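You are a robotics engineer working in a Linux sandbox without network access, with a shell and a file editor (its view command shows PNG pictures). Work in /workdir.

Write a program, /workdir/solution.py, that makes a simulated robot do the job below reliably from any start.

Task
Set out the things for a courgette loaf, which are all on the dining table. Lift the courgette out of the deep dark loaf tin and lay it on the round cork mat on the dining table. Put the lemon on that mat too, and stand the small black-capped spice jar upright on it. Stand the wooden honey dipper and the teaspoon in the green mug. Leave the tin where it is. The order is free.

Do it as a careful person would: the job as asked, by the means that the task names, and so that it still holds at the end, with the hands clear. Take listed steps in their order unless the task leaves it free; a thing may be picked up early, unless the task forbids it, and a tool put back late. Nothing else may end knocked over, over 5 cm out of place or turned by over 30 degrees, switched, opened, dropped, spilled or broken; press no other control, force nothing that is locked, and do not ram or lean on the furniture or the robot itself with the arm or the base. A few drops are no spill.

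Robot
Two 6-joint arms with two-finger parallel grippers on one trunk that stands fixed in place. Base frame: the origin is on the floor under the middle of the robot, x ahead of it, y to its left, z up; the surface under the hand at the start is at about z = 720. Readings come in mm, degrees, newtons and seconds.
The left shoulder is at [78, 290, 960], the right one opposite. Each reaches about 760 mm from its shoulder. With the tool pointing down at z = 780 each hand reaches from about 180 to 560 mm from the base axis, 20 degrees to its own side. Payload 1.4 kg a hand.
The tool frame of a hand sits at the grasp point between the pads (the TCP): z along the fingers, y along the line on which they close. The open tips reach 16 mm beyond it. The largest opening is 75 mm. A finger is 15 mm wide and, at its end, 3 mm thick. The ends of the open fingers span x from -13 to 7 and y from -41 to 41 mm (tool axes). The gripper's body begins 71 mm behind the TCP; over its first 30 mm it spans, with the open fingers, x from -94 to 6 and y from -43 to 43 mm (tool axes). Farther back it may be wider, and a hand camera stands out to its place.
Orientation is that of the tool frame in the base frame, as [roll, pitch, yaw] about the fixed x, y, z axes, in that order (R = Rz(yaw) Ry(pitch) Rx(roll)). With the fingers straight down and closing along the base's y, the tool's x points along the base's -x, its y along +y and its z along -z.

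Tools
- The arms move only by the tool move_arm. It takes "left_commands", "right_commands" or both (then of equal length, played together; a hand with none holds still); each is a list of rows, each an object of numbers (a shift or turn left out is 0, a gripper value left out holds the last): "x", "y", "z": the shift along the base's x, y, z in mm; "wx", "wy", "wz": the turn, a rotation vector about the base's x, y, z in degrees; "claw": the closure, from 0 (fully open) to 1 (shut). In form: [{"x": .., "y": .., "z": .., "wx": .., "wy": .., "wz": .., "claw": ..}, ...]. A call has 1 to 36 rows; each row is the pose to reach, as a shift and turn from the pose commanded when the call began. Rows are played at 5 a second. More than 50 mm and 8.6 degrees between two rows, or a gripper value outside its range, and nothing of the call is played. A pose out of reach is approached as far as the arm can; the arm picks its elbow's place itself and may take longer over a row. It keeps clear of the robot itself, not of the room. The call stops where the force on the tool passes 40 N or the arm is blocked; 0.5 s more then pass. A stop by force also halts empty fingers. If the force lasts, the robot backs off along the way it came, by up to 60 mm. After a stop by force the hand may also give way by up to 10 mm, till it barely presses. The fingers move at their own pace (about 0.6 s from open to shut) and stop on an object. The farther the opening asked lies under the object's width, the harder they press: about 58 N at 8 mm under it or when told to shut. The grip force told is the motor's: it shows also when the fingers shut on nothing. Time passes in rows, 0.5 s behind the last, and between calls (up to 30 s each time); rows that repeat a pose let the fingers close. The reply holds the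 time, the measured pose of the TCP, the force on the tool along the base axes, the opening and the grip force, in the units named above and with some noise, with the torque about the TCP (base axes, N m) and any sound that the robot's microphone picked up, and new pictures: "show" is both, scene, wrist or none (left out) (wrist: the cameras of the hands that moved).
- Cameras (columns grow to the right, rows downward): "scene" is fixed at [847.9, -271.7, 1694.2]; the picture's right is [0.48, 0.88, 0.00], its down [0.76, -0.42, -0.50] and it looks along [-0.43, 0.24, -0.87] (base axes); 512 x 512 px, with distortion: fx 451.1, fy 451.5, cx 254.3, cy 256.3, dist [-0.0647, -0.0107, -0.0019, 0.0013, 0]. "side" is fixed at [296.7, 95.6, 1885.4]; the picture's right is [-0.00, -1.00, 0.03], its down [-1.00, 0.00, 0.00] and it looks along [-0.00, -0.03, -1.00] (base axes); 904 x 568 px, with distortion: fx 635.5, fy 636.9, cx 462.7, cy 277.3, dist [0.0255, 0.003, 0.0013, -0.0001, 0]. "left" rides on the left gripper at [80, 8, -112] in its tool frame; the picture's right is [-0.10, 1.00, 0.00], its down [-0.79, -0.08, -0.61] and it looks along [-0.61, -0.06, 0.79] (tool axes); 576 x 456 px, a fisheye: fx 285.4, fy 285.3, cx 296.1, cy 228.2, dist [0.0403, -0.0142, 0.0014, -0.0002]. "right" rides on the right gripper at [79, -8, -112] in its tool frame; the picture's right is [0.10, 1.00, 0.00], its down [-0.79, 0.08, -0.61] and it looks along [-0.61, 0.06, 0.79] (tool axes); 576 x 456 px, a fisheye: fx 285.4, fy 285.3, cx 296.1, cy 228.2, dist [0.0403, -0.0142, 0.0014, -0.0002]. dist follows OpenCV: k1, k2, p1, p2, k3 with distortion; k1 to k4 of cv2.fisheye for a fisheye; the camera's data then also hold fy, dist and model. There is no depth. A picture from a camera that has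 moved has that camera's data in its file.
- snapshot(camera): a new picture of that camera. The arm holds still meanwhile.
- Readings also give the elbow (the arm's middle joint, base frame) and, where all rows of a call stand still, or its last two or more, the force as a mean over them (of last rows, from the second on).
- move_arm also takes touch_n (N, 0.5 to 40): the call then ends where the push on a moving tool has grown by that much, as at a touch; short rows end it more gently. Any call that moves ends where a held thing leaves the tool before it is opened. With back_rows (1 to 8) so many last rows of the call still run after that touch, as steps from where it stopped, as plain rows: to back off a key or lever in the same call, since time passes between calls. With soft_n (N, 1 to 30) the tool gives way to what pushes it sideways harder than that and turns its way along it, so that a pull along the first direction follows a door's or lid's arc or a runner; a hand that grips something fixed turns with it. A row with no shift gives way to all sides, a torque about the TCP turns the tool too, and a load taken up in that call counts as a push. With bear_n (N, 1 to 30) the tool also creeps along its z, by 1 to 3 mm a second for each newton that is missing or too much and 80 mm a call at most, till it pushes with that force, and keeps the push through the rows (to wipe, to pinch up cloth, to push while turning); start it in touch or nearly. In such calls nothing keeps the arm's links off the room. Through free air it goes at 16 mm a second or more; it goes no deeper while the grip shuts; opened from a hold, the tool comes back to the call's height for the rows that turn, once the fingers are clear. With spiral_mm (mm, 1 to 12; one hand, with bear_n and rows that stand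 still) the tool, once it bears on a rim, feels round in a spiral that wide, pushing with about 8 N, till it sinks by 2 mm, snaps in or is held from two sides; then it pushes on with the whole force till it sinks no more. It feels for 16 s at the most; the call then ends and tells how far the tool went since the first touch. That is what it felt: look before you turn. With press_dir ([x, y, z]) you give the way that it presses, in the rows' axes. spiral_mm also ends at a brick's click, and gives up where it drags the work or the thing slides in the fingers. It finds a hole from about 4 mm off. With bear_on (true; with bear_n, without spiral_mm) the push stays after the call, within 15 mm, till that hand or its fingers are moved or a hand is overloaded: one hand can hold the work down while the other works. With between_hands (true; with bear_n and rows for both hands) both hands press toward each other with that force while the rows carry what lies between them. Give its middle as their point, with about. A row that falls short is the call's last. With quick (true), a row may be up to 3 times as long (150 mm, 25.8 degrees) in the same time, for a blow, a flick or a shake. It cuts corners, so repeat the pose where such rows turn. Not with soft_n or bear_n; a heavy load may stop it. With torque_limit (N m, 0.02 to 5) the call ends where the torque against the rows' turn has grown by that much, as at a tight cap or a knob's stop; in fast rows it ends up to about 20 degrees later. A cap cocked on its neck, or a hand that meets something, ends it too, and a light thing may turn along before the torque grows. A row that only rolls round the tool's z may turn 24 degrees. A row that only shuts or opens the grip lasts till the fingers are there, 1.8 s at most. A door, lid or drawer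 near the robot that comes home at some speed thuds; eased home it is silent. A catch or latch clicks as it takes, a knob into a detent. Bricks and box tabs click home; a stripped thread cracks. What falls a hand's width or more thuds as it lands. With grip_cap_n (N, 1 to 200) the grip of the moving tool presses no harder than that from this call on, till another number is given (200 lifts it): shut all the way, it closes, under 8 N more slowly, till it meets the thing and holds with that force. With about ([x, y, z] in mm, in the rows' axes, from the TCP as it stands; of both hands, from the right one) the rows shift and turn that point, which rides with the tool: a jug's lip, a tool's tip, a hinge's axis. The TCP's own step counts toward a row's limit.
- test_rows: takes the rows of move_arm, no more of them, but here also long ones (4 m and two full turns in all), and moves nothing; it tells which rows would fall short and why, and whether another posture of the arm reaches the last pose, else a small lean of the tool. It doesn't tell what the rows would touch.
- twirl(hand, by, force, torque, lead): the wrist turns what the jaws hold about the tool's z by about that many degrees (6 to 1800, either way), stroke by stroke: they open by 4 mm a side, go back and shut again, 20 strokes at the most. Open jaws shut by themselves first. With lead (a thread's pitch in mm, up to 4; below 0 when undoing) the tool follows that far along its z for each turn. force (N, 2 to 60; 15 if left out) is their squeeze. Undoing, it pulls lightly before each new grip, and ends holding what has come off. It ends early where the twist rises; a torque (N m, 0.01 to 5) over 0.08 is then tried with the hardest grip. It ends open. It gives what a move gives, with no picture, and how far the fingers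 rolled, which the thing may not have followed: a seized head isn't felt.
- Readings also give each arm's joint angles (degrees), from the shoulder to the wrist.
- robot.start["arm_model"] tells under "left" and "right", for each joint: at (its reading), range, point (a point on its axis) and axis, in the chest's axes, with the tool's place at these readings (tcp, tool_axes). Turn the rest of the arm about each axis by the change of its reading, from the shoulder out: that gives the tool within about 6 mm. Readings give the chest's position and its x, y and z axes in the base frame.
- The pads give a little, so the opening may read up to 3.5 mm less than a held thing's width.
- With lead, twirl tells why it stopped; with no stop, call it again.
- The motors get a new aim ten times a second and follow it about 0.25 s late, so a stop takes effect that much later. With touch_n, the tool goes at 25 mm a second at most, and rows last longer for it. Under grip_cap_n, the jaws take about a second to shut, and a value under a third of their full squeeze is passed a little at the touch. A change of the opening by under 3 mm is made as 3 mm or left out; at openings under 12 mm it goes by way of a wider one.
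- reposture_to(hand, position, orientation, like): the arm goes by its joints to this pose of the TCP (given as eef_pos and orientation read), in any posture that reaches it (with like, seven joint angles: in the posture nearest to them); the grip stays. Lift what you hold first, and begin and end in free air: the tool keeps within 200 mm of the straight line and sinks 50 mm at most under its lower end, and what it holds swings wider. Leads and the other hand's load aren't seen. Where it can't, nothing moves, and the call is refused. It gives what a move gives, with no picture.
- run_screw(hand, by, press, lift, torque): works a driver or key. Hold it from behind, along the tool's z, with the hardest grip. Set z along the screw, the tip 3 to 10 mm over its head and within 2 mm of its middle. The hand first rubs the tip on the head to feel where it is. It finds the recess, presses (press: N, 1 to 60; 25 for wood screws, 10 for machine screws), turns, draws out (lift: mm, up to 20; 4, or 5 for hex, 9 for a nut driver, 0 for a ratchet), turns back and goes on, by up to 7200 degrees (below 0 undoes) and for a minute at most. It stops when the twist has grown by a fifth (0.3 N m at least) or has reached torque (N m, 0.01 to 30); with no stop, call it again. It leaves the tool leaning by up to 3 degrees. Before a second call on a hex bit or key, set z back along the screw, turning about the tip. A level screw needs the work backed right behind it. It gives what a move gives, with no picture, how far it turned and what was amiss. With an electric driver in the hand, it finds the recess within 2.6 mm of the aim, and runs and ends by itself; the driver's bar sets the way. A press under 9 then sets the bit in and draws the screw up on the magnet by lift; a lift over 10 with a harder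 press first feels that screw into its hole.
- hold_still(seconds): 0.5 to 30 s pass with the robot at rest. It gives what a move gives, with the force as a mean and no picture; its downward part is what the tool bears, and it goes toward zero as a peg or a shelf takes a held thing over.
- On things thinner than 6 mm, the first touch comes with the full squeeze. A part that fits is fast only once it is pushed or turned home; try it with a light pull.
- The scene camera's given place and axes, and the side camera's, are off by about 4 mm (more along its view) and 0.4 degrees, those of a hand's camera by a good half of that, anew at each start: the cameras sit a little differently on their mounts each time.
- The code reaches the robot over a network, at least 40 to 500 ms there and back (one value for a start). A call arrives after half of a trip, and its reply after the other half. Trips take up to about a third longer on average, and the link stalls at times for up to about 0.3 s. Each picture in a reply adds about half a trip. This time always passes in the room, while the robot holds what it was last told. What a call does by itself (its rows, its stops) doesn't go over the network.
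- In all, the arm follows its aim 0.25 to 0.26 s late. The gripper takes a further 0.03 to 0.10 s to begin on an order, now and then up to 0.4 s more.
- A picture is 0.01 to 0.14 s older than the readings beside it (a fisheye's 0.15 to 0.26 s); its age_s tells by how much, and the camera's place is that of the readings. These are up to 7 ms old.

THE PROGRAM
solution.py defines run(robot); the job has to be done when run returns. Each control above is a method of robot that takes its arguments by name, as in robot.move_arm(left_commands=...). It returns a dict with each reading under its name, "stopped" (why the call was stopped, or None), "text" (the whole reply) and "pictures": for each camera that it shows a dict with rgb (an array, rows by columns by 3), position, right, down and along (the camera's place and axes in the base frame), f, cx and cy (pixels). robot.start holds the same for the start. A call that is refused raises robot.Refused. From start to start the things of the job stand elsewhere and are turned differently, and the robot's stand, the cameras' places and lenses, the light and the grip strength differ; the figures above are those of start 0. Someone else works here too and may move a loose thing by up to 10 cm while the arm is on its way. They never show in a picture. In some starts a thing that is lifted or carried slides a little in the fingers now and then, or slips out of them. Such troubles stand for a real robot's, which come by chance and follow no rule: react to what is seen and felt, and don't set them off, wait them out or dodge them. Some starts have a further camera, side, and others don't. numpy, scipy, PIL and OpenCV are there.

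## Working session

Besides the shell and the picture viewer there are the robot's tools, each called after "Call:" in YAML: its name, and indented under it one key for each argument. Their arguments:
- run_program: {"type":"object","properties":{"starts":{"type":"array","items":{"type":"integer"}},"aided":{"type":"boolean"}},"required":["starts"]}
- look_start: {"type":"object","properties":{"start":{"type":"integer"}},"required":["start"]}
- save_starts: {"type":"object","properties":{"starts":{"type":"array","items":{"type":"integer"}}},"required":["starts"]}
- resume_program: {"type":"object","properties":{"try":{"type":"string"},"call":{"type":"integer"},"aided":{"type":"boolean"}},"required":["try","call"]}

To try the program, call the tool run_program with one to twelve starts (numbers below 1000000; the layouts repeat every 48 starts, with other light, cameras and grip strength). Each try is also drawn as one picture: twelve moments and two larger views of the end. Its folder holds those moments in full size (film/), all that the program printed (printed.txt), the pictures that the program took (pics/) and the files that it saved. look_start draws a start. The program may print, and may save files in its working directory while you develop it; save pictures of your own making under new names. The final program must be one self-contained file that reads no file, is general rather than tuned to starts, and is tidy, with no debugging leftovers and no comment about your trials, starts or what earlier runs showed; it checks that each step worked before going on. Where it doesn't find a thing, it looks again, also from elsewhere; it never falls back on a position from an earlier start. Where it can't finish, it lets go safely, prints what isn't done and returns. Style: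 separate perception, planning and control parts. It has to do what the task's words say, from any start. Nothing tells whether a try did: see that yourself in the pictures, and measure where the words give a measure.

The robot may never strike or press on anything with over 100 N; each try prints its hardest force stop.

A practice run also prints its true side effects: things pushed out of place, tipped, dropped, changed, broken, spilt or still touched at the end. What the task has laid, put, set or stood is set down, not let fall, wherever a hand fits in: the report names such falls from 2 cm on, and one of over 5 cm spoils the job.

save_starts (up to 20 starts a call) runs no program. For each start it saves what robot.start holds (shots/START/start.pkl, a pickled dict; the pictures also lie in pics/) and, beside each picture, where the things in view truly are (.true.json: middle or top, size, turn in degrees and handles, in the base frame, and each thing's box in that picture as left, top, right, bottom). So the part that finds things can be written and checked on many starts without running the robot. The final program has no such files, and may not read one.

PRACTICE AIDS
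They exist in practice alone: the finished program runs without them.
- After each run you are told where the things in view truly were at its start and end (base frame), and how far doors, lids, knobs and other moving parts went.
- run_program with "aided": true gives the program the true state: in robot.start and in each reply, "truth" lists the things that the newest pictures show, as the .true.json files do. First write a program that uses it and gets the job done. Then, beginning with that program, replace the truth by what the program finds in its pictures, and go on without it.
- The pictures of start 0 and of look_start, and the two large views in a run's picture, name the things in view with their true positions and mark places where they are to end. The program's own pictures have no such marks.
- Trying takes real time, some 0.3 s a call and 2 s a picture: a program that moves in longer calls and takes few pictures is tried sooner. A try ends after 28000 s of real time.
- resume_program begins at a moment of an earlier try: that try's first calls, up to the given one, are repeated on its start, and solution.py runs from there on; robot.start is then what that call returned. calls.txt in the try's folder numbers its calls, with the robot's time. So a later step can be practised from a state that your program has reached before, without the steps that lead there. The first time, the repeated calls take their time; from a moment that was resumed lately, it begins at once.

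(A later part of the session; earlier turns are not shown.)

```bash
cd /workdir/dev; cat parts/p0_geometry.py
```

```text
"""Set out the things for a courgette loaf.

The file has five parts: geometry (rotations, cameras, the arm, the shapes of
the things), perception (where the hands and the things truly are), planning
(grasps, places and paths), control (driving an arm) and the job itself.
Lengths are in mm, angles in degrees, all in the robot's base frame.
"""
import copy
from dataclasses import dataclass, replace

import cv2
import numpy as np
from scipy.spatial.transform import Rotation

# ----------------------------------------------------------------------------
# Geometry
# ----------------------------------------------------------------------------

X, Y, Z = np.eye(3)
TABLE_Z = 720.0
MAT_Z = 726.0
MAT_RADIUS = 180.0


def dot(a, b):
    return np.einsum("...i,...i", a, b)


def length(v):
    return np.sqrt(dot(v, v))


def unit(v):
    v = np.asarray(v, float)
    return v / np.maximum(length(v), 1e-9)[..., None]


def rotation(vector):
    """Rotation matrices of rotation vectors."""
    vector = np.asarray(vector, float)
    matrices = Rotation.from_rotvec(vector.reshape(-1, 3), degrees=True).as_matrix()
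    return matrices.reshape(vector.shape[:-1] + (3, 3))


def turn(axis, angle):
    return rotation(axis * np.asarray(angle, float)[..., None])


def rotation_vector(matrix):
    return Rotation.from_matrix(matrix).as_rotvec(degrees=True)


def apply(matrix, v):
    return (matrix @ np.asarray(v, float)[..., None])[..., 0]


def transposed(matrix):
    return np.swapaxes(matrix, -1, -2)


def heading(angle):
    angle = np.radians(angle)
    return np.stack([np.cos(angle), np.sin(angle), np.zeros_like(angle)], -1)


def azimuth(v):
    return np.degrees(np.arctan2(v[..., 1], v[..., 0]))


def angle_between(a, b):
    return np.degrees(np.arccos(np.clip(dot(unit(a), unit(b)), -1, 1)))


def grid(*values):
    """Every combination of the values, as one flat array for each argument."""
    return [g.ravel() for g in np.meshgrid(*[np.asarray(v, float) for v in values], indexing="ij")]


def circle(centre, radius, z, count):
    """Points of a level circle and their outward normals."""
    normals = heading(np.arange(count) * 360.0 / count)
    return np.array([centre[0], centre[1], z]) + radius * normals, normals


@dataclass
class Pose:
    """A position and an orientation, or arrays of them."""
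    p: np.ndarray
    R: np.ndarray

    def __getitem__(self, index):
        return Pose(self.p[index], self.R[index])

    def __mul__(self, other):
        return Pose(self.p + apply(self.R, other.p), self.R @ other.R)

    def inverse(self):
        return Pose(-apply(transposed(self.R), self.p), transposed(self.R))

    def shifted(self, shift):
        p = self.p + shift
        return Pose(p, np.broadcast_to(self.R, p.shape + (3,)))

    def nudged(self, change):
        """Shifted and turned a little (three values each), along its own axes."""
        return self * Pose(change[:3], rotation(change[3:]))

    def place(self, points):
        """Points given in this frame, in the base frame."""
        return self.p[..., None, :] + points @ transposed(self.R)

    def towards(self, other, parts):
        """Poses on the straight way to another pose."""
        parts = np.asarray(parts, float)[:, None]
        swing = rotation_vector(other.R @ self.R.T)
        return Pose(self.p + parts * (other.p - self.p), rotation(parts * swing) @ self.R)


class Camera:
    """A picture with its lens and its pose."""

    def __init__(self, picture):
        self.rgb = np.asarray(picture["rgb"])
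        axes = np.array([picture["right"], picture["down"], picture["along"]], float).T
        self.pose = Pose(np.array(picture["position"], float), Rotation.from_matrix(axes).as_matrix())
        self.focal = np.array([picture["f"], picture.get("fy", picture["f"])], float)
        self.middle = np.array([picture["cx"], picture["cy"]], float)
        self.dist = np.append(np.array(picture.get("dist", []), float), np.zeros(5))[:5]
        self.fisheye = picture.get("model") == "fisheye"

    def at(self, pose):
        moved = copy.copy(self)
        moved.pose = pose
        return moved

    def reduced(self, scale):
        small = copy.copy(self)
        small.rgb = cv2.resize(self.rgb, None, fx=scale, fy=scale, interpolation=cv2.INTER_AREA)
        small.focal, small.middle = scale * self.focal, scale * (self.middle + 0.5) - 0.5
        return small

    def _fisheye_gain(self, angle):
        k, a = self.dist, angle * angle
        return 1 + a * (k[0] + a * (k[1] + a * (k[2] + a * k[3])))

    def _distorted(self, x, y):
        k1, k2, p1, p2, k3 = self.dist
        r = np.minimum(x * x + y * y, 1.5)
        gain = 1 + r * (k1 + r * (k2 + r * k3))
        return np.stack([x * gain + 2 * p1 * x * y + p2 * (r + 2 * x * x),
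                         y * gain + 2 * p2 * x * y + p1 * (r + 2 * y * y)], -1)

    def project(self, points):
        local = (points - self.pose.p) @ self.pose.R
        if self.fisheye:
            radius = length(local[..., :2]) + 1e-9
            angle = np.arctan2(radius, local[..., 2])
            flat = local[..., :2] * (angle * self._fisheye_gain(np.minimum(angle, 1.6)) / radius)[..., None]
        else:
            depth = np.maximum(local[..., 2], 1.0)
            flat = self._distorted(local[..., 0] / depth, local[..., 1] / depth)
        return flat * self.focal + self.middle

    def rays(self, pixels):
        flat = (np.asarray(pixels, float) - self.middle) / self.focal
        if self.fisheye:
            radius = angle = length(flat) + 1e-9
            for _ in range(4):
                angle = radius / self._fisheye_gain(angle)
            local = np.concatenate([flat * (np.sin(angle) / radius)[..., None], np.cos(angle)[..., None]], -1)
        else:
            ideal = flat
            for _ in range(6):
                ideal = ideal + flat - self._distorted(ideal[..., 0], ideal[..., 1])
            local = unit(np.concatenate([ideal, np.ones_like(ideal[..., :1])], -1))
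        return local @ self.pose.R.T

    def on_plane(self, pixels, z):
        """Where the pixels' rays meet a level plane; far away if they miss it."""
        rays = self.rays(pixels)
        return self.pose.p + rays * ((z - self.pose.p[2]) / np.minimum(rays[..., 2], -1e-3))[..., None]

    def shows(self, pixels, border=3):
        height, width = self.rgb.shape[:2]
        inside = ((pixels >= border) & (pixels <= np.array([width, height]) - 1 - border)).all(-1)
        if self.fisheye:
            inside &= length((pixels - self.middle) / self.focal) < 1.06
        return inside

    def pixels(self):
        height, width = self.rgb.shape[:2]
        return np.stack(np.meshgrid(np.arange(width), np.arange(height)), -1).astype(float)


# The arm. Its joints are azimuth, shoulder, elbow, wrist pitch, wrist yaw and
# roll, counted alike on both sides; at zero it points straight up.
SIDE = {"left": 1, "right": -1}
SHOULDER_OFFSET = 20.0
UPPER_ARM = 264.0
FOREARM = np.array([-60.0, 0.0, 245.0])
WRIST_LINK = 74.0
WRIST_TO_TCP = np.array([44.0, 0.0, 166.3])
JOINT_LOW = np.array([-145.0, -85.0, 27.0, -87.0, -75.0, -117.0])
JOINT_HIGH = np.array([145.0, 115.0, 165.0, 87.0, 75.0, 117.0])
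FULL_OPENING = 75.0


class Linkage:
    """An arm's links on its base, which may be a little off its nominal place."""

    def __init__(self, side, base_error=np.zeros(6)):
        self.side = side
        self.base = Pose(np.array([60.0, 300.0 * SIDE[side], 960.0]), np.eye(3)).nudged(base_error)

    def frames(self, q):
        """The elbow, the frame behind the wrist's pitch joint, and the tool."""
        frame = self.base.R @ turn(Z, q[..., 0])
        shoulder = self.base.p + SHOULDER_OFFSET * frame[..., 0]
        elbow = shoulder + UPPER_ARM * (frame @ turn(Y, q[..., 1]))[..., 2]
        wrist = Pose(elbow + frame @ turn(Y, q[..., 1] + q[..., 2]) @ FOREARM, frame @ turn(Y, q[..., 1:4].sum(-1)))
        axes = wrist.R @ turn(X, q[..., 4]) @ turn(Z, q[..., 5])
        return elbow, wrist, Pose(wrist.p + WRIST_LINK * wrist.R[..., 2] + axes @ WRIST_TO_TCP, axes)

    def tool(self, q):
        return self.frames(q)[2]

    def joints(self, tool):
        """Inverse kinematics with the elbow up; NaN where the pose is out of reach."""
        tool = self.base.inverse() * tool
        centre = tool.p - tool.R @ WRIST_TO_TCP
        swing = np.arctan2(centre[..., 1], centre[..., 0])
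        outward = heading(np.degrees(swing))
        fingers = tool.R[..., 2]
        pitch = np.arctan2(dot(fingers, outward), fingers[..., 2]) % (2 * np.pi)
        yaw = np.arcsin(np.clip(-dot(fingers, np.cross(Z, outward)), -1, 1))
        yaw_axis = outward * np.cos(pitch)[..., None] - Z * np.sin(pitch)[..., None]
        roll = np.arctan2(-dot(yaw_axis, tool.R[..., 1]), dot(yaw_axis, tool.R[..., 0]))
        out = length(centre[..., :2]) - SHOULDER_OFFSET - WRIST_LINK * np.sin(pitch)
        up = centre[..., 2] - WRIST_LINK * np.cos(pitch)
        forearm = length(FOREARM)
        cosine = (out ** 2 + up ** 2 - UPPER_ARM ** 2 - forearm ** 2) / (2 * UPPER_ARM * forearm)
        bend = np.arccos(np.where(np.abs(cosine) <= 1, cosine, np.nan))
        shoulder = np.arctan2(out, up) - np.arctan2(forearm * np.sin(bend), UPPER_ARM + forearm * np.cos(bend))
        elbow = bend - np.arctan2(FOREARM[0], FOREARM[2])
        return np.degrees(np.stack([swing, shoulder, elbow, pitch - shoulder - elbow, yaw, roll], -1))

    def torques(self, q, load):
        """Roughly what each joint bears, in N m, with a load in kg."""
        elbow, wrist, tool = self.frames(q + np.vstack([np.zeros(6), np.eye(6)]))
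        hand = tool.p + tool.R @ np.array([-40.0, 0.0, -110.0])
        moment = (1.2 * elbow + wrist.p + 1.1 * hand + load * tool.p)[:, 2]
        return (moment[1:] - moment[0]) * 9.81e-3 / np.radians(1)

    def balls(self, q):
        """Centres and radii of balls that cover the hand's body, the wrist and the forearm."""
        elbow, wrist, tool = self.frames(q)
        body = body_balls(self.side)
        motors = np.array([[-45, 0, WRIST_LINK, 40], [-72, 0, WRIST_LINK, 40], [0, 0, 35, 42], [0, 0, 0, 52]])
        forearm = elbow[..., None, :] + np.array([[0.3], [0.55], [0.8]]) * (wrist.p - elbow)[..., None, :]
        centres = np.concatenate([tool.place(body[:, :3]), wrist.place(motors[:, :3]), forearm], -2)
        return centres, np.concatenate([body[:, 3], motors[:, 3], [55.0] * 3])


NOMINAL = {side: Linkage(side) for side in SIDE}

# A finger, from its tip back: z, the least and greatest x, and its thickness.
FINGER_SECTIONS = np.array([[16, -6, 4, 2.5], [0, -20, 6, 4], [-12, -29, 6, 6], [-30, -43, 6, 13],
                            [-42, -52, 6, 19], [-53, -94, 6, 23], [-68, -94, 6, 23]], float)


def finger_corners(opening, sign):
    """The corners of one finger's sections, in the tool frame."""
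    return np.array([[(x, sign * (opening / 2 + y), z) for x in (back, front) for y in (0, thickness)]
                     for z, back, front, thickness in FINGER_SECTIONS])


def _finger_cover():
    """Balls (x, y, z, radius) that cover one finger of a shut hand."""
    balls = []
    for z in (14, 7, 0, -9, -18, -28, -40):
        back, front, thickness = (np.interp(-z, -FINGER_SECTIONS[:, 0], FINGER_SECTIONS[:, k]) for k in (1, 2, 3))
        radius = max(thickness / 2, 1.5)
        balls += [(x, thickness / 2, z, radius) for x in np.linspace(back + radius, front - radius, 2 if z > -9 else 3)]
    return np.array(balls + [(x, 11.5, -61, 12.5) for x in (-4, -24, -44, -64, -84)])


FINGER_COVER = _finger_cover()


def finger_balls(opening):
    """Centres in the tool frame and radii of balls that cover both fingers."""
    one = FINGER_COVER[:, :3] + np.asarray(opening, float)[..., None, None] / 2 * Y
    return np.concatenate([one, one * [1, -1, 1]], -2), np.tile(FINGER_COVER[:, 3], 2)


def body_balls(side):
    """Balls that cover the rest of the hand and its camera."""
    balls = [(x, y, -83, 17) for x in (-8, -32, -56, -80) for y in (-29, 0, 29)]
    balls += [(-44, 0, z, 34) for z in (-112, -139, -166)]
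    balls += [(x, 8 * SIDE[side], -120, radius) for x, radius in ((5, 10), (30, 10), (55, 10), (84, 19))]
    return np.array(balls, float)


# The things, as outlines turned about their axis: (place along it, radius).
OUTLINES = {name: np.array(outline, float) for name, outline in {
    "courgette": [(-104, 12), (-98, 20), (-70, 23), (0, 22), (55, 19.5), (78, 14.5), (91, 8), (104, 5.5)],
    "lemon": [(-41, 3), (-35, 13), (-25, 22.5), (-12, 27.7), (0, 29), (12, 27.7), (25, 22.5), (35, 13), (41, 3)],
    "orange": [(-35, 8), (-29, 22), (-17, 33.5), (0, 38), (17, 33.5), (29, 22), (35, 8)],
    "jar": [(-42.5, 21), (9, 22), (23, 16), (25.5, 18.5), (42.5, 18.5)],
    "dipper": [(-70, 2.5), (-64, 4.4), (22, 3.8), (35, 8), (39, 11.5), (57, 11.5), (66, 8), (70, 2.5)],
    "spoon": [(-70, 3), (-64, 4.4), (20, 2.3), (28, 3), (35, 10.5), (47, 14.5), (60, 11), (70, 3)],
    "mug": [(-44, 36), (-38, 37.5), (44, 38)],
    "mat": [(-3, MAT_RADIUS), (3, MAT_RADIUS)],
}.items()}
UTENSILS = ("spoon", "dipper")
TIN_RIM = np.array([125.0, 65.0, 35.0])
TIN_BOTTOM = TABLE_Z + 4
TIN_FLOOR = np.array([100.0, 42.0])
TIN_FLARE = np.array([15.0, 13.0])
MUG_INNER_RADIUS = 34.5
MUG_FLOOR = TABLE_Z + 6
MUG_RIM = TABLE_Z + 88
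MUG_HANDLE = np.array([[28, 48, 9], [24, 64, 9], [10, 71, 9], [-6, 71, 9], [-22, 62, 9]], float)
BEAM_CENTRE = np.array([46.5, 0.0, 828.5])
BEAM_HALF = np.array([120.0, 431.0, 30.0])


@dataclass
class Thing:
    """A thing's middle, its axis and a direction across it: that of the mug's
    handle, or of the width of the spoon's bowl or of the tin."""
    name: str
    centre: np.ndarray
    axis: np.ndarray
    across: np.ndarray

    @classmethod
    def at(cls, name, frame):
        return cls(name, frame.p, frame.R[:, 0], frame.R[:, 1])

    @property
    def outline(self):
        return OUTLINES[self.name]

    @property
    def upright(self):
        return self.axis[2] > 0.9

    @property
    def size(self):
        """The radius of a ball round it."""
        return {"tin": length(TIN_RIM), "mug": 88.0}.get(self.name) or length(self.outline).max()

    def radius_at(self, along):
        return np.interp(along, *self.outline.T)

    def frame(self):
        return Pose(self.centre, np.stack([self.axis, self.across, np.cross(self.axis, self.across)], -1))

    def moved(self, pose):
        """This thing, given in the pose's frame, in the base frame."""
        return Thing.at(self.name, pose * self.frame())

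    def ends(self):
        return self.centre + np.outer(self.outline[[0, -1], 0], self.axis)

    def balls(self):
        """Balls (place along the axis, radius) that fill the thing."""
        end = self.outline[-1, 0]
        along = np.linspace(-end, end, 15)[1:-1]
        return along, np.minimum(self.radius_at(along), end - np.abs(along) + 2)

    def lowest(self):
        along, radius = self.outline.T
        if self.name == "spoon":
            radius = radius * 0.45
        return (self.centre[2] + along * self.axis[2] - radius * length(self.axis[:2])).min()

    def highest(self):
        if self.name == "tin":
            return self.centre[2] + TIN_RIM[2]
        along, radius = self.outline.T
        return (self.centre[2] + along * self.axis[2] + radius * length(self.axis[:2])).max()

    def resting(self, z):
        return replace(self, centre=self.centre + Z * (z - self.lowest()))

    def distance(self, points):
        """How far the points are outside the thing."""
        if self.name == "tin":
            local = np.abs((points - self.centre) @ self.frame().R)
            height = points[..., 2] - TIN_BOTTOM
            hollow = (TIN_FLOOR + TIN_FLARE * (height / 66)[..., None] - local[..., :2]).min(-1)
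            return np.maximum(box_distance(local - TIN_RIM), np.minimum(hollow, height))
        along = (points - self.centre) @ self.axis
        across = np.sqrt(np.maximum(dot(points - self.centre, points - self.centre) - along ** 2, 0))
        radial = across - self.radius_at(along)
        if self.name == "mug":
            radial = np.maximum(radial, MUG_INNER_RADIUS - across)
        distance = box_distance(np.stack([radial, np.abs(along) - self.outline[-1, 0]], -1))
        if self.name == "mug":
            for up, out, radius in MUG_HANDLE:
                distance = np.minimum(distance, length(points - self.centre - up * Z - out * self.across) - radius)
        return distance


@dataclass
class Capsule:
    """A rounded rod."""
    first: np.ndarray
    last: np.ndarray
    radius: float

    def distance(self, points):
        way = self.last - self.first
        part = np.clip((points - self.first) @ way / (way @ way), 0, 1)
        return length(points - self.first - part[..., None] * way) - self.radius


def box_distance(excess):
    return length(np.maximum(excess, 0)) + np.minimum(excess.max(-1), 0)


def behind_beam(eye, points):
    """Whether the beam that carries the arms stands between the eye and the points."""
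    way = points - eye + 1e-9
    first, second = ((BEAM_CENTRE + sign * (BEAM_HALF - 1) - eye) / way for sign in (-1, 1))
    enters, leaves = np.minimum(first, second).max(-1), np.maximum(first, second).min(-1)
    return (enters < leaves) & (enters < 1) & (leaves > 0)


def lying(name, xy, direction, z=TABLE_Z):
    """A thing at rest on its side; the dipper's thick head lifts that end."""
    axis = unit(heading(direction) + (0.068 if name == "dipper" else 0.0) * Z)
    thing = Thing(name, np.array([xy[0], xy[1], z + TIN_RIM[2]]), axis, heading(direction + 90))
    return thing if name == "tin" else thing.resting(z)


def standing(name, xy, direction=0.0, z=TABLE_Z):
    return Thing(name, np.array([xy[0], xy[1], z]), Z, heading(direction)).resting(z)
```

```bash
cd /workdir/dev; cat parts/p1a_calibration.py parts/p1b_masks.py parts/p1c_stub.py
```

```text
# ----------------------------------------------------------------------------
# Perception: where the cameras and the hands truly are
# ----------------------------------------------------------------------------

TABLE_RADIUS = 567.0
PATCH = 16


def blur(image, sigma):
    return cv2.GaussianBlur(image, (0, 0), sigma)


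def grown(mask, pixels):
    """The mask widened, or narrowed if pixels is negative."""
    kernel = np.ones((2 * abs(pixels) + 1,) * 2, np.uint8)
    return (cv2.dilate if pixels > 0 else cv2.erode)(mask.astype(np.uint8), kernel) > 0


def sample(image, pixels):
    flat = np.asarray(pixels, np.float32).reshape(-1, pixels.shape[-2], 2)
    if not flat.size:
        return np.zeros(pixels.shape[:-1], np.float32)
    return cv2.remap(np.asarray(image, np.float32), flat, None, cv2.INTER_LINEAR).reshape(pixels.shape[:-1])


def masked_blur(image, mask, sigma):
    weight = mask.astype(np.float32)
    return blur(image * weight, sigma) / (blur(weight, sigma) + 1e-4)


def log_grey(rgb):
    return np.log(rgb.astype(np.float32).mean(-1) + 5)


def log_colours(rgb, sigma):
    """Brightness, red against green and blue against green, as logarithms."""
    logs = np.log(blur(rgb.astype(np.float32), sigma) + 5)
    return np.stack([logs.mean(-1), logs[..., 0] - logs[..., 1], logs[..., 2] - logs[..., 1]], -1)


def bare_marble(rgb, table):
    """Those of the table's pixels that show nothing but its top, and their colour."""
    colours = log_colours(rgb, 1.0)
    if table.sum() < 200:
        return np.zeros_like(table), np.array([4.8, 0.0, 0.03])
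    light = colours[..., 0]
    white = np.median(colours[table & (light >= np.median(light[table]))], 0)
    smooth = np.abs(blur(light, 0.7) - blur(light, 2.0)) < 0.035
    bare = table & smooth & (length(colours[..., 1:] - white[1:]) < 0.09) & (light > white[0] - 0.9)
    return grown(grown(bare, -3), 2), white


def texture(grey, mask, sigma):
    """The fine pattern within the mask, brought to an even contrast."""
    pattern = (masked_blur(grey, mask, sigma) - masked_blur(grey, mask, 7)) * mask
    return pattern / np.sqrt(blur(pattern * pattern, 10) + 0.006 ** 2)


def find_disc(camera, inside, radius, z):
    """The centre of the level disc that covers a mask best, refined on the picture's edges."""
    x, y = np.meshgrid(np.arange(-400.0, 1800, 8), np.arange(-1200.0, 1200, 8))
    pixels = camera.project(np.stack([x, y, np.full_like(x, z)], -1))
    votes = (2 * sample(inside, pixels) - 1) * camera.shows(pixels)
    span = 8 * np.arange(-(radius // 8) - 6, radius // 8 + 7)
    away = np.hypot(*np.meshgrid(span, span))
    kernel = np.where(away < radius, 1.0, np.where(away < radius + 45, -1.5, 0.0))
    best = cv2.filter2D(votes, -1, kernel, borderType=cv2.BORDER_CONSTANT).argmax()
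    centres = np.column_stack(grid(x.flat[best] + np.arange(-24, 25, 2), y.flat[best] + np.arange(-24, 25, 2), [0]))
    rim, normals = circle((0, 0), radius, z, 150)
    inner, outer = (camera.project(centres[:, None] + rim + side * normals) for side in (-4, 4))
    grey = blur(log_grey(camera.rgb), 1.5)
    step = np.abs(sample(grey, inner) - sample(grey, outer)) * camera.shows(inner) * camera.shows(outer)
    return centres[np.minimum(step, 0.25).sum(-1).argmax(), :2]


def find_mat_and_table(camera):
    """The middle of the round patch of cork, and that of the round top on which it lies."""
    colours = log_colours(camera.rgb, 2.0)
    warmth = colours[..., 1] - colours[..., 2]
    warmth = warmth - np.percentile(warmth, 15)
    mat = find_disc(camera, (warmth > 0.22) & (warmth < 0.7), MAT_RADIUS - 3, MAT_Z)
    from_mat = length(camera.on_plane(camera.pixels(), MAT_Z)[..., :2] - mat)
    white = bare_marble(camera.rgb, (from_mat > MAT_RADIUS + 10) & (from_mat < MAT_RADIUS + 50))[1]
    marble = (length(colours[..., 1:] - white[1:]) < 0.055) & (colours[..., 0] > white[0] - 0.5)
    return mat, find_disc(camera, marble | (from_mat < MAT_RADIUS + 10), TABLE_RADIUS, TABLE_Z)


class Calibration:
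    """A Kalman filter for the errors of the arms' readings and of the cameras' places.

    The scene camera's picture serves as a map of the table top. Each picture
    of a hand's camera is matched to that map, by the pattern of the marble and
    the cork and by the rims of the table and the mat."""

    ARM_SPREADS = {"offset": [1.0, 1.2, 1.5, 3.5, 2.5, 2.5], "gain": [0.3] * 6,
                   "sag": [0.01, 0.1, 0.2, 0.6, 0.5, 0.4], "wander": [0.1, 0.1, 0.12, 0.25, 0.25, 0.3],
                   "base": [11, 9, 8, 0.5, 1.1, 0.2], "mount": [2.0, 2.0, 2.4, 0.22, 0.22, 0.22]}
    USUAL_JOINTS = np.array([0.0, 20.0, 100.0, 30.0, 0.0, 0.0])

    def __init__(self):
        spreads = {"scene": [4, 4, 6, 0.4, 0.4, 0.4], "table": [8, 8, 8], "mat": [6, 6]}
        spreads.update({(side, part): spread for side in SIDE for part, spread in self.ARM_SPREADS.items()})
        ends = np.cumsum([len(spread) for spread in spreads.values()])
        self.slots = {key: np.arange(end - len(spread), end) for (key, spread), end in zip(spreads.items(), ends)}
        self.state = np.zeros(ends[-1])
        self.covariance = np.diag(np.concatenate(list(spreads.values())) ** 2)
        self.load = dict.fromkeys(SIDE, 0.0)
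        self.last_joints = dict.fromkeys(SIDE, self.USUAL_JOINTS)
        self.map = None

    def part(self, key, state=None):
        return (self.state if state is None else state)[self.slots[key]]

    def _likeness(self, side, q):
        return np.exp(-(length(q - self.last_joints[side]) / 40) ** 2)

    def _error_terms(self, side, q):
        return {"offset": 1.0, "gain": (q - self.USUAL_JOINTS) / 50, "wander": self._likeness(side, q),
                "sag": NOMINAL[side].torques(q, self.load[side])}

    def joint_error(self, side, q):
        """What has to be added to the joints' readings."""
        return sum(term * self.part((side, name)) for name, term in self._error_terms(side, q).items())

    def linkage(self, side, state=None):
        return Linkage(side, self.part((side, "base"), state))

    def scene_camera(self, camera, state=None):
        return camera.at(camera.pose.nudged(self.part("scene", state)))

    def hand_camera(self, side, camera, q, state=None, terms=None):
        terms = terms or self._error_terms(side, q)
        error = sum(term * self.part((side, name), state) for name, term in terms.items())
        return camera.at(self.linkage(side, state).tool(q + error) * self.mounted(side, camera, q, state).pose)

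    def mounted(self, side, camera, q, state=None):
        """A hand's camera in the frame of its tool."""
        given = NOMINAL[side].tool(q).inverse() * camera.pose
        return camera.at(given.nudged(self.part((side, "mount"), state)))

    def edge_room(self, xy):
        table = self.part("table")
        return table[2] - length(xy - table[:2])

    def ground(self, camera, state=None):
        """For each pixel, the point of the table or the mat behind it, and masks of these two."""
        pixels = camera.pixels()
        rays = camera.rays(pixels)
        step = rays / np.minimum(rays[..., 2:], -1e-3)
        points, cork = (camera.pose.p + step * (z - camera.pose.p[2]) for z in (TABLE_Z, MAT_Z))
        from_mat = length(cork[..., :2] - self.part("mat", state))
        seen = camera.shows(pixels) & (rays[..., 2] < -0.25) & ~behind_beam(camera.pose.p, points)
        mat = seen & (from_mat < MAT_RADIUS - 20)
        table = seen & (from_mat > MAT_RADIUS + 8) & (self.edge_room(points[..., :2]) > 10)
        points[mat] = cork[mat]
        return points, table, mat

    def take_map(self, camera, hidden):
        """Finds the table and the mat in the scene camera's picture and keeps it as the map."""
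        mat, table = find_mat_and_table(camera)
        self.state[self.slots["table"]] = [*table, TABLE_RADIUS]
        self.state[self.slots["mat"]] = mat
        self._filter(lambda state: self.scene_camera(camera, state), hidden, ["scene"])
        _, table, mat = self.ground(self.scene_camera(camera))
        self.map = camera, log_grey(camera.rgb), (bare_marble(camera.rgb, table & ~hidden)[0] | mat) & ~hidden

    def register(self, side, camera, q, hidden):
        """Learns from a picture of a hand's camera. Tells whether it matched the map."""
        wander, kept = self.slots[side, "wander"], 0.9 * self._likeness(side, q)
        self.state[wander] *= kept
        self.covariance[wander] *= kept
        self.covariance[:, wander] *= kept
        self.covariance[wander, wander] += (1 - kept ** 2) * np.square(self.ARM_SPREADS["wander"])
        self.last_joints[side] = q
        terms = self._error_terms(side, q)
        scale = np.clip((camera.pose.p[2] - TABLE_Z) / 330, 0.4, 1)
        camera = camera.reduced(scale)
        hidden = cv2.resize(hidden.astype(np.float32), None, fx=scale, fy=scale, interpolation=cv2.INTER_AREA) > 0
        return self._filter(lambda state: self.hand_camera(side, camera, q, state, terms), hidden,
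                            ["scene"] + [(side, part) for part in self.ARM_SPREADS])

    def _rims(self, state, eye):
        """Points on the rims of the table and the mat and on the beam's front edges, with their normals."""
        table = self.part("table", state)
        beam = BEAM_CENTRE + BEAM_HALF * np.column_stack(grid([1], np.linspace(-0.95, 0.95, 30), [-1, 1]))
        mat, outward = circle(self.part("mat", state), MAT_RADIUS, MAT_Z, 60)
        mat[:, 2] -= 3 + 3 * np.tanh(dot(eye - mat, outward) / 30)
        rims = circle(table, table[2], TABLE_Z, 240), (mat, outward), (beam, np.tile(X, (len(beam), 1)))
        return np.vstack([rim[0] for rim in rims]), np.vstack([rim[1] for rim in rims])

    def _rim_cues(self, camera, state, hidden, reach):
        """Which points of the rims are in view, their normals in the picture, and
        how strong an edge lies at each step along these."""
        points, outward = self._rims(state, camera.pose.p)
        pixels = camera.project(points)
        tangents = unit(camera.project(points + np.cross(Z, outward)) - pixels)
        covered = (sample(grown(hidden, 3), pixels) > 0) | behind_beam(camera.pose.p, points)
        shown = np.flatnonzero(camera.shows(pixels, 6) & ~covered)
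        normals = tangents[shown, ::-1] * [1, -1]
        grey = blur(camera.rgb.astype(np.float32).mean(-1), 0.8 + reach / 30)
        profile = sample(grey, pixels[shown, None] + np.arange(-reach - 1, reach + 2)[:, None] * normals[:, None])
        return shown, normals, np.abs(profile[:, 2:] - profile[:, :-2]) / (profile.mean(-1, keepdims=True) + 5)

    def _patch_cues(self, camera, state, hidden, reach):
        """Patches of the map (pixel and height), the directions in which each has a
        pattern, and how well it matches the picture at each shift."""
        patches, firmness, scores = [], [], []
        if self.map is not None:
            map_camera, map_grey, map_mask = self.map
            points, table, mat = self.ground(camera, state)
            source = self.scene_camera(map_camera, state).project(points)
            known = (sample(map_mask, source) > 0.99) & (table | mat)
            bare, white = bare_marble(camera.rgb, grown(table | mat, reach) & ~hidden)
            warmth = (log_colours(camera.rgb, 1.5) - white) @ np.array([0, 1, -1])
            bare |= grown((warmth > 0.15) & (warmth < 0.6) & grown(mat, reach) & ~hidden, -4)
            margin = PATCH + reach
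            expected = np.pad(texture(sample(map_grey, source), known, 1.0), PATCH)
            seen = np.pad(texture(log_grey(camera.rgb), bare, 1.5), margin)
            step = 8 + len(hidden) // 38
            for row, column in 8 + step * np.argwhere((known & bare)[8::step, 8::step]):
                patch = expected[row:row + 2 * PATCH + 1, column:column + 2 * PATCH + 1]
                if (patch * patch).mean() > 0.2:
                    window = seen[row:row + 2 * margin + 1, column:column + 2 * margin + 1]
                    scores.append(cv2.matchTemplate(window, patch, cv2.TM_CCORR) / patch.size)
                    slopes = np.reshape(np.gradient(patch)[::-1], (2, -1))
                    tensor = slopes @ slopes.T
                    firmness.append(np.linalg.cholesky(2 * tensor / np.trace(tensor) + 1e-6 * np.eye(2)).T)
                    patches.append([*source[row, column], points[row, column, 2]])
        return (np.reshape(patches, (-1, 3)), np.reshape(firmness, (-1, 2, 2)),
                np.reshape(scores, (-1, 2 * reach + 1, 2 * reach + 1)))

    def _pixel_slopes(self, camera_for, state, slots, rims, patches):
        """How the rim points and the patches move in the picture with each value of the state."""
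        def pixels(state):
            camera = camera_for(state)
            points = self._rims(state, camera.pose.p)[0][rims]
            if len(patches):
                on_table = self.scene_camera(self.map[0], state).on_plane(patches[:, :2], patches[:, 2])
                points = np.vstack([points, on_table])
            return camera.project(points)

        middle = pixels(state)
        slopes = np.zeros(middle.shape + state.shape)
        for slot in slots:
            slopes[..., slot] = (pixels(state + 0.01 * (np.arange(len(state)) == slot)) - middle) / 0.01
        return slopes[:len(rims)], slopes[len(rims):]

    def _modes(self, slopes):
        """The six likely changes of the state that move the picture most."""
        root = np.linalg.cholesky(self.covariance)
        return root @ np.linalg.svd(slopes.reshape(-1, len(root)) @ root, full_matrices=False)[2][:6].T

    def _search(self, rim_slopes, edges, patch_slopes, scores, reach):
        """The change of the state under which most cues agree, by guided random sampling."""
        modes = self._modes(np.vstack([rim_slopes, patch_slopes.reshape(-1, len(self.state))]))
        edges = 0.4 * np.minimum(edges / 0.08, 1)
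        random, mean, covariance = np.random.default_rng(0), np.zeros(6), 1.3 * np.eye(6)
        for count in [5000] + [1200] * 7:
            draws = random.multivariate_normal(mean, covariance, count)
            along, shifts = (np.clip(np.rint(slopes @ modes @ draws.T).astype(int) + reach, 0, 2 * reach)
                             for slopes in (rim_slopes, patch_slopes))
            value = (np.take_along_axis(edges, along, 1).sum(0) - 0.3 * dot(draws, draws)
                     + scores[np.arange(len(scores))[:, None], shifts[:, 1], shifts[:, 0]].sum(0))
            best = draws[np.argsort(-value)[:60]]
            mean, covariance = best[:15].mean(0), 1.5 * np.cov(best.T)
        return modes @ best[0]

    def _filter(self, camera_for, hidden, parts):
        slots = np.concatenate([self.slots[key] for key in parts + ["table", "mat"]])
        state, information = self.state, np.linalg.inv(self.covariance)
        rims = self._rim_cues(camera_for(state), state, hidden, 1)[0]
        slopes = self._pixel_slopes(camera_for, state, slots, rims, np.zeros((0, 3)))[0]
        spread = np.sqrt(dot(slopes @ self.covariance, slopes).sum(-1))
        first = int(np.clip(2.5 * np.median(spread), 5, 48)) if len(rims) else 8
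        for reach in [first, 6, 4] if first > 8 else [first, 4]:
            camera = camera_for(state)
            rims, normals, edges = self._rim_cues(camera, state, hidden, reach)
            patches, firmness, scores = self._patch_cues(camera, state, hidden, reach)
            if len(rims) + 2 * len(patches) < 20:
                return False
            rim_slopes, patch_slopes = self._pixel_slopes(camera_for, state, slots, rims, patches)
            rim_slopes = np.einsum("ni,nik->nk", normals, rim_slopes)
            if reach > 8:
                state = state + self._search(rim_slopes, edges, patch_slopes, scores, reach)
                continue
            rim_shifts, rim_found = peaks(edges, 0.05)
            patch_shifts, patch_found = peaks(scores, 0.15)
            slopes = np.vstack([rim_slopes[rim_found], *(firmness @ patch_slopes)[patch_found]])
            shifts = np.append(rim_shifts[rim_found], apply(firmness, patch_shifts[:, ::-1])[patch_found])
            shifts, misses = shifts + slopes @ (state - self.state), shifts
            for scale in (3.0, 2.0, 1.2, 1.0, 1.0):
                weighted = slopes.T / (1 + (misses / scale) ** 2) / 2.0 ** 2
                covariance = np.linalg.inv(information + weighted @ slopes)
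                change = covariance @ weighted @ shifts
                misses = shifts - slopes @ change
            state = self.state + change
        agreeing = (np.abs(misses) < 1.2).sum()
        if agreeing < max(0.4 * (len(rims) + 2 * len(patches)), 50 if first > 20 else 15):
            return False
        self.state, self.covariance = state, (covariance + covariance.T) / 2
        return True


def peaks(scores, least):
    """For each row or square of scores, where its peak lies from its middle, and whether it has one."""
    count, shape = len(scores), np.array(scores.shape[1:])
    best = np.column_stack(np.unravel_index(scores.reshape(count, shape.prod()).argmax(1), shape))
    inner = np.clip(best, 1, shape - 2)

    def at(places):
        return scores[(np.arange(count), *places.T)]

    fine = [(at(inner - step) - at(inner + step)) / (2 * (at(inner - step) + at(inner + step)) - 4 * at(inner) - 1e-9)
            for step in np.eye(len(shape), dtype=int)]
    return inner + np.column_stack(fine) - shape // 2, (best == inner).all(1) & (at(best) > least)


def fill(mask, pixels, value=1):
    """Fills the convex hull of the pixels."""
    corners = np.rint(np.clip(pixels, -2000, 2000) * 16).astype(np.int32).reshape(-1, 2)
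    cv2.fillConvexPoly(mask, cv2.convexHull(corners), value, cv2.LINE_8, 4)


def hand_mask(mounted, opening):
    """What its own hand hides from a camera, given in the tool's frame."""
    mask = np.zeros(mounted.rgb.shape[:2], np.uint8)
    for sign in (-1, 1):
        sections = mounted.project(finger_corners(opening, sign))
        for pair in zip(sections, sections[1:]):
            fill(mask, np.array(pair))
    mask[int(mounted.project(np.array([6.0, 0.0, -56.0]))[1]):] = 1
    return grown(mask, 4)


def arms_mask(camera, arms):
    """What the arms (linkage, joints and opening) hide from a camera."""
    mask = np.zeros(camera.rgb.shape[:2], np.uint8)
    for linkage, q, opening in arms:
        elbow, wrist, tool = linkage.frames(q)
        centres, radii = linkage.balls(q)
        links = np.vstack([np.linspace(linkage.base.p, elbow, 6), np.linspace(elbow, wrist.p, 6)])
        centres, radii = np.vstack([centres, links]), np.append(radii, [55.0] * len(links))
        sizes = camera.focal[0] * radii / np.maximum((centres - camera.pose.p) @ camera.pose.R[:, 2], 60)
        for pixel, size in zip(np.clip(camera.project(centres), -2000, 2000), sizes):
            cv2.circle(mask, (round(pixel[0]), round(pixel[1])), int(size) + 2, 1, -1)
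        for sign in (-1, 1):
            fill(mask, camera.project(tool.place(finger_corners(opening, sign).reshape(-1, 3))))
    return grown(mask, 1)


TRUE_NAMES = {'courgette': 'courgette', 'round place mat': 'mat', 'lemon': 'lemon', 'jar of cinnamon': 'jar', 'honey dipper': 'dipper',
              'stoneware mug': 'mug', 'teaspoon': 'spoon', 'loaf tin': 'tin', 'orange': 'orange'}


class View:
    def __init__(self, camera, hidden, truth=None):
        self.camera, self.hidden, self.truth = camera, hidden, truth


class Scene:
    def __init__(self, calibration):
        self.calibration = calibration
        self.things = {}
        self.looks = 0
        self.held = None

    def edge_room(self, xy):
        return self.calibration.edge_room(xy)

    def in_tin(self, thing):
        tin = self.things["tin"]
        return (np.abs((thing.centre - tin.centre) @ tin.frame().R)[:2] < TIN_RIM[:2] - 10).all()

    def support(self, thing):
        if self.in_tin(thing):
            return TIN_BOTTOM
        return MAT_Z if length((thing.centre - self.things["mat"].centre)[:2]) < MAT_RADIUS else TABLE_Z

    def update(self, views):
        self.looks += 1
        shift = np.append(self.calibration.part("mat") - self.mat0, 0)
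        for view in views:
            for t in (self.start if self.looks == 1 else []) + view.truth:
                n = TRUE_NAMES[t['name']]; c = np.array(t['centre']) + shift; z = t['foot_top_z'][0]
                if n == self.held:
                    continue
                if n == 'mug':
                    th = standing(n, c - 19.5 * heading(t['yaw']), t['yaw'])
                elif n in ('mat', 'orange') or n == 'jar' and t['tilt'] < 20:
                    th = standing(n, c, 0.0, z)
                elif n in UTENSILS and t['foot_top_z'][1] > 800:
                    m = self.things['mug'].centre
                    d = unit((m - c) * [1, 1, 0]); e = np.arccos(min(1, (t['foot_top_z'][1] - z - 4) / 140))
                    th = Thing(n, c, d * np.sin(e) - Z * np.cos(e), np.cross(Z, d))
                else:
                    th = lying(n, c, t['yaw'], z)
                self.things[n] = th
        self.things.setdefault('tin', lying('tin', self.things['mat'].centre[:2] + [-140, 340], -90.0))
        self.things.setdefault('orange', standing('orange', self.things['tin'].centre[:2] + [330, -60]))

    def is_done(self, name):
        t = self.things.get(name)
        if t is None:
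            return False
        if name in UTENSILS:
            return t.axis[2] < -0.6 and length((t.centre - self.things['mug'].centre)[:2]) < 45
        return self.support(t) == MAT_Z and (name != 'jar' or t.upright)
```

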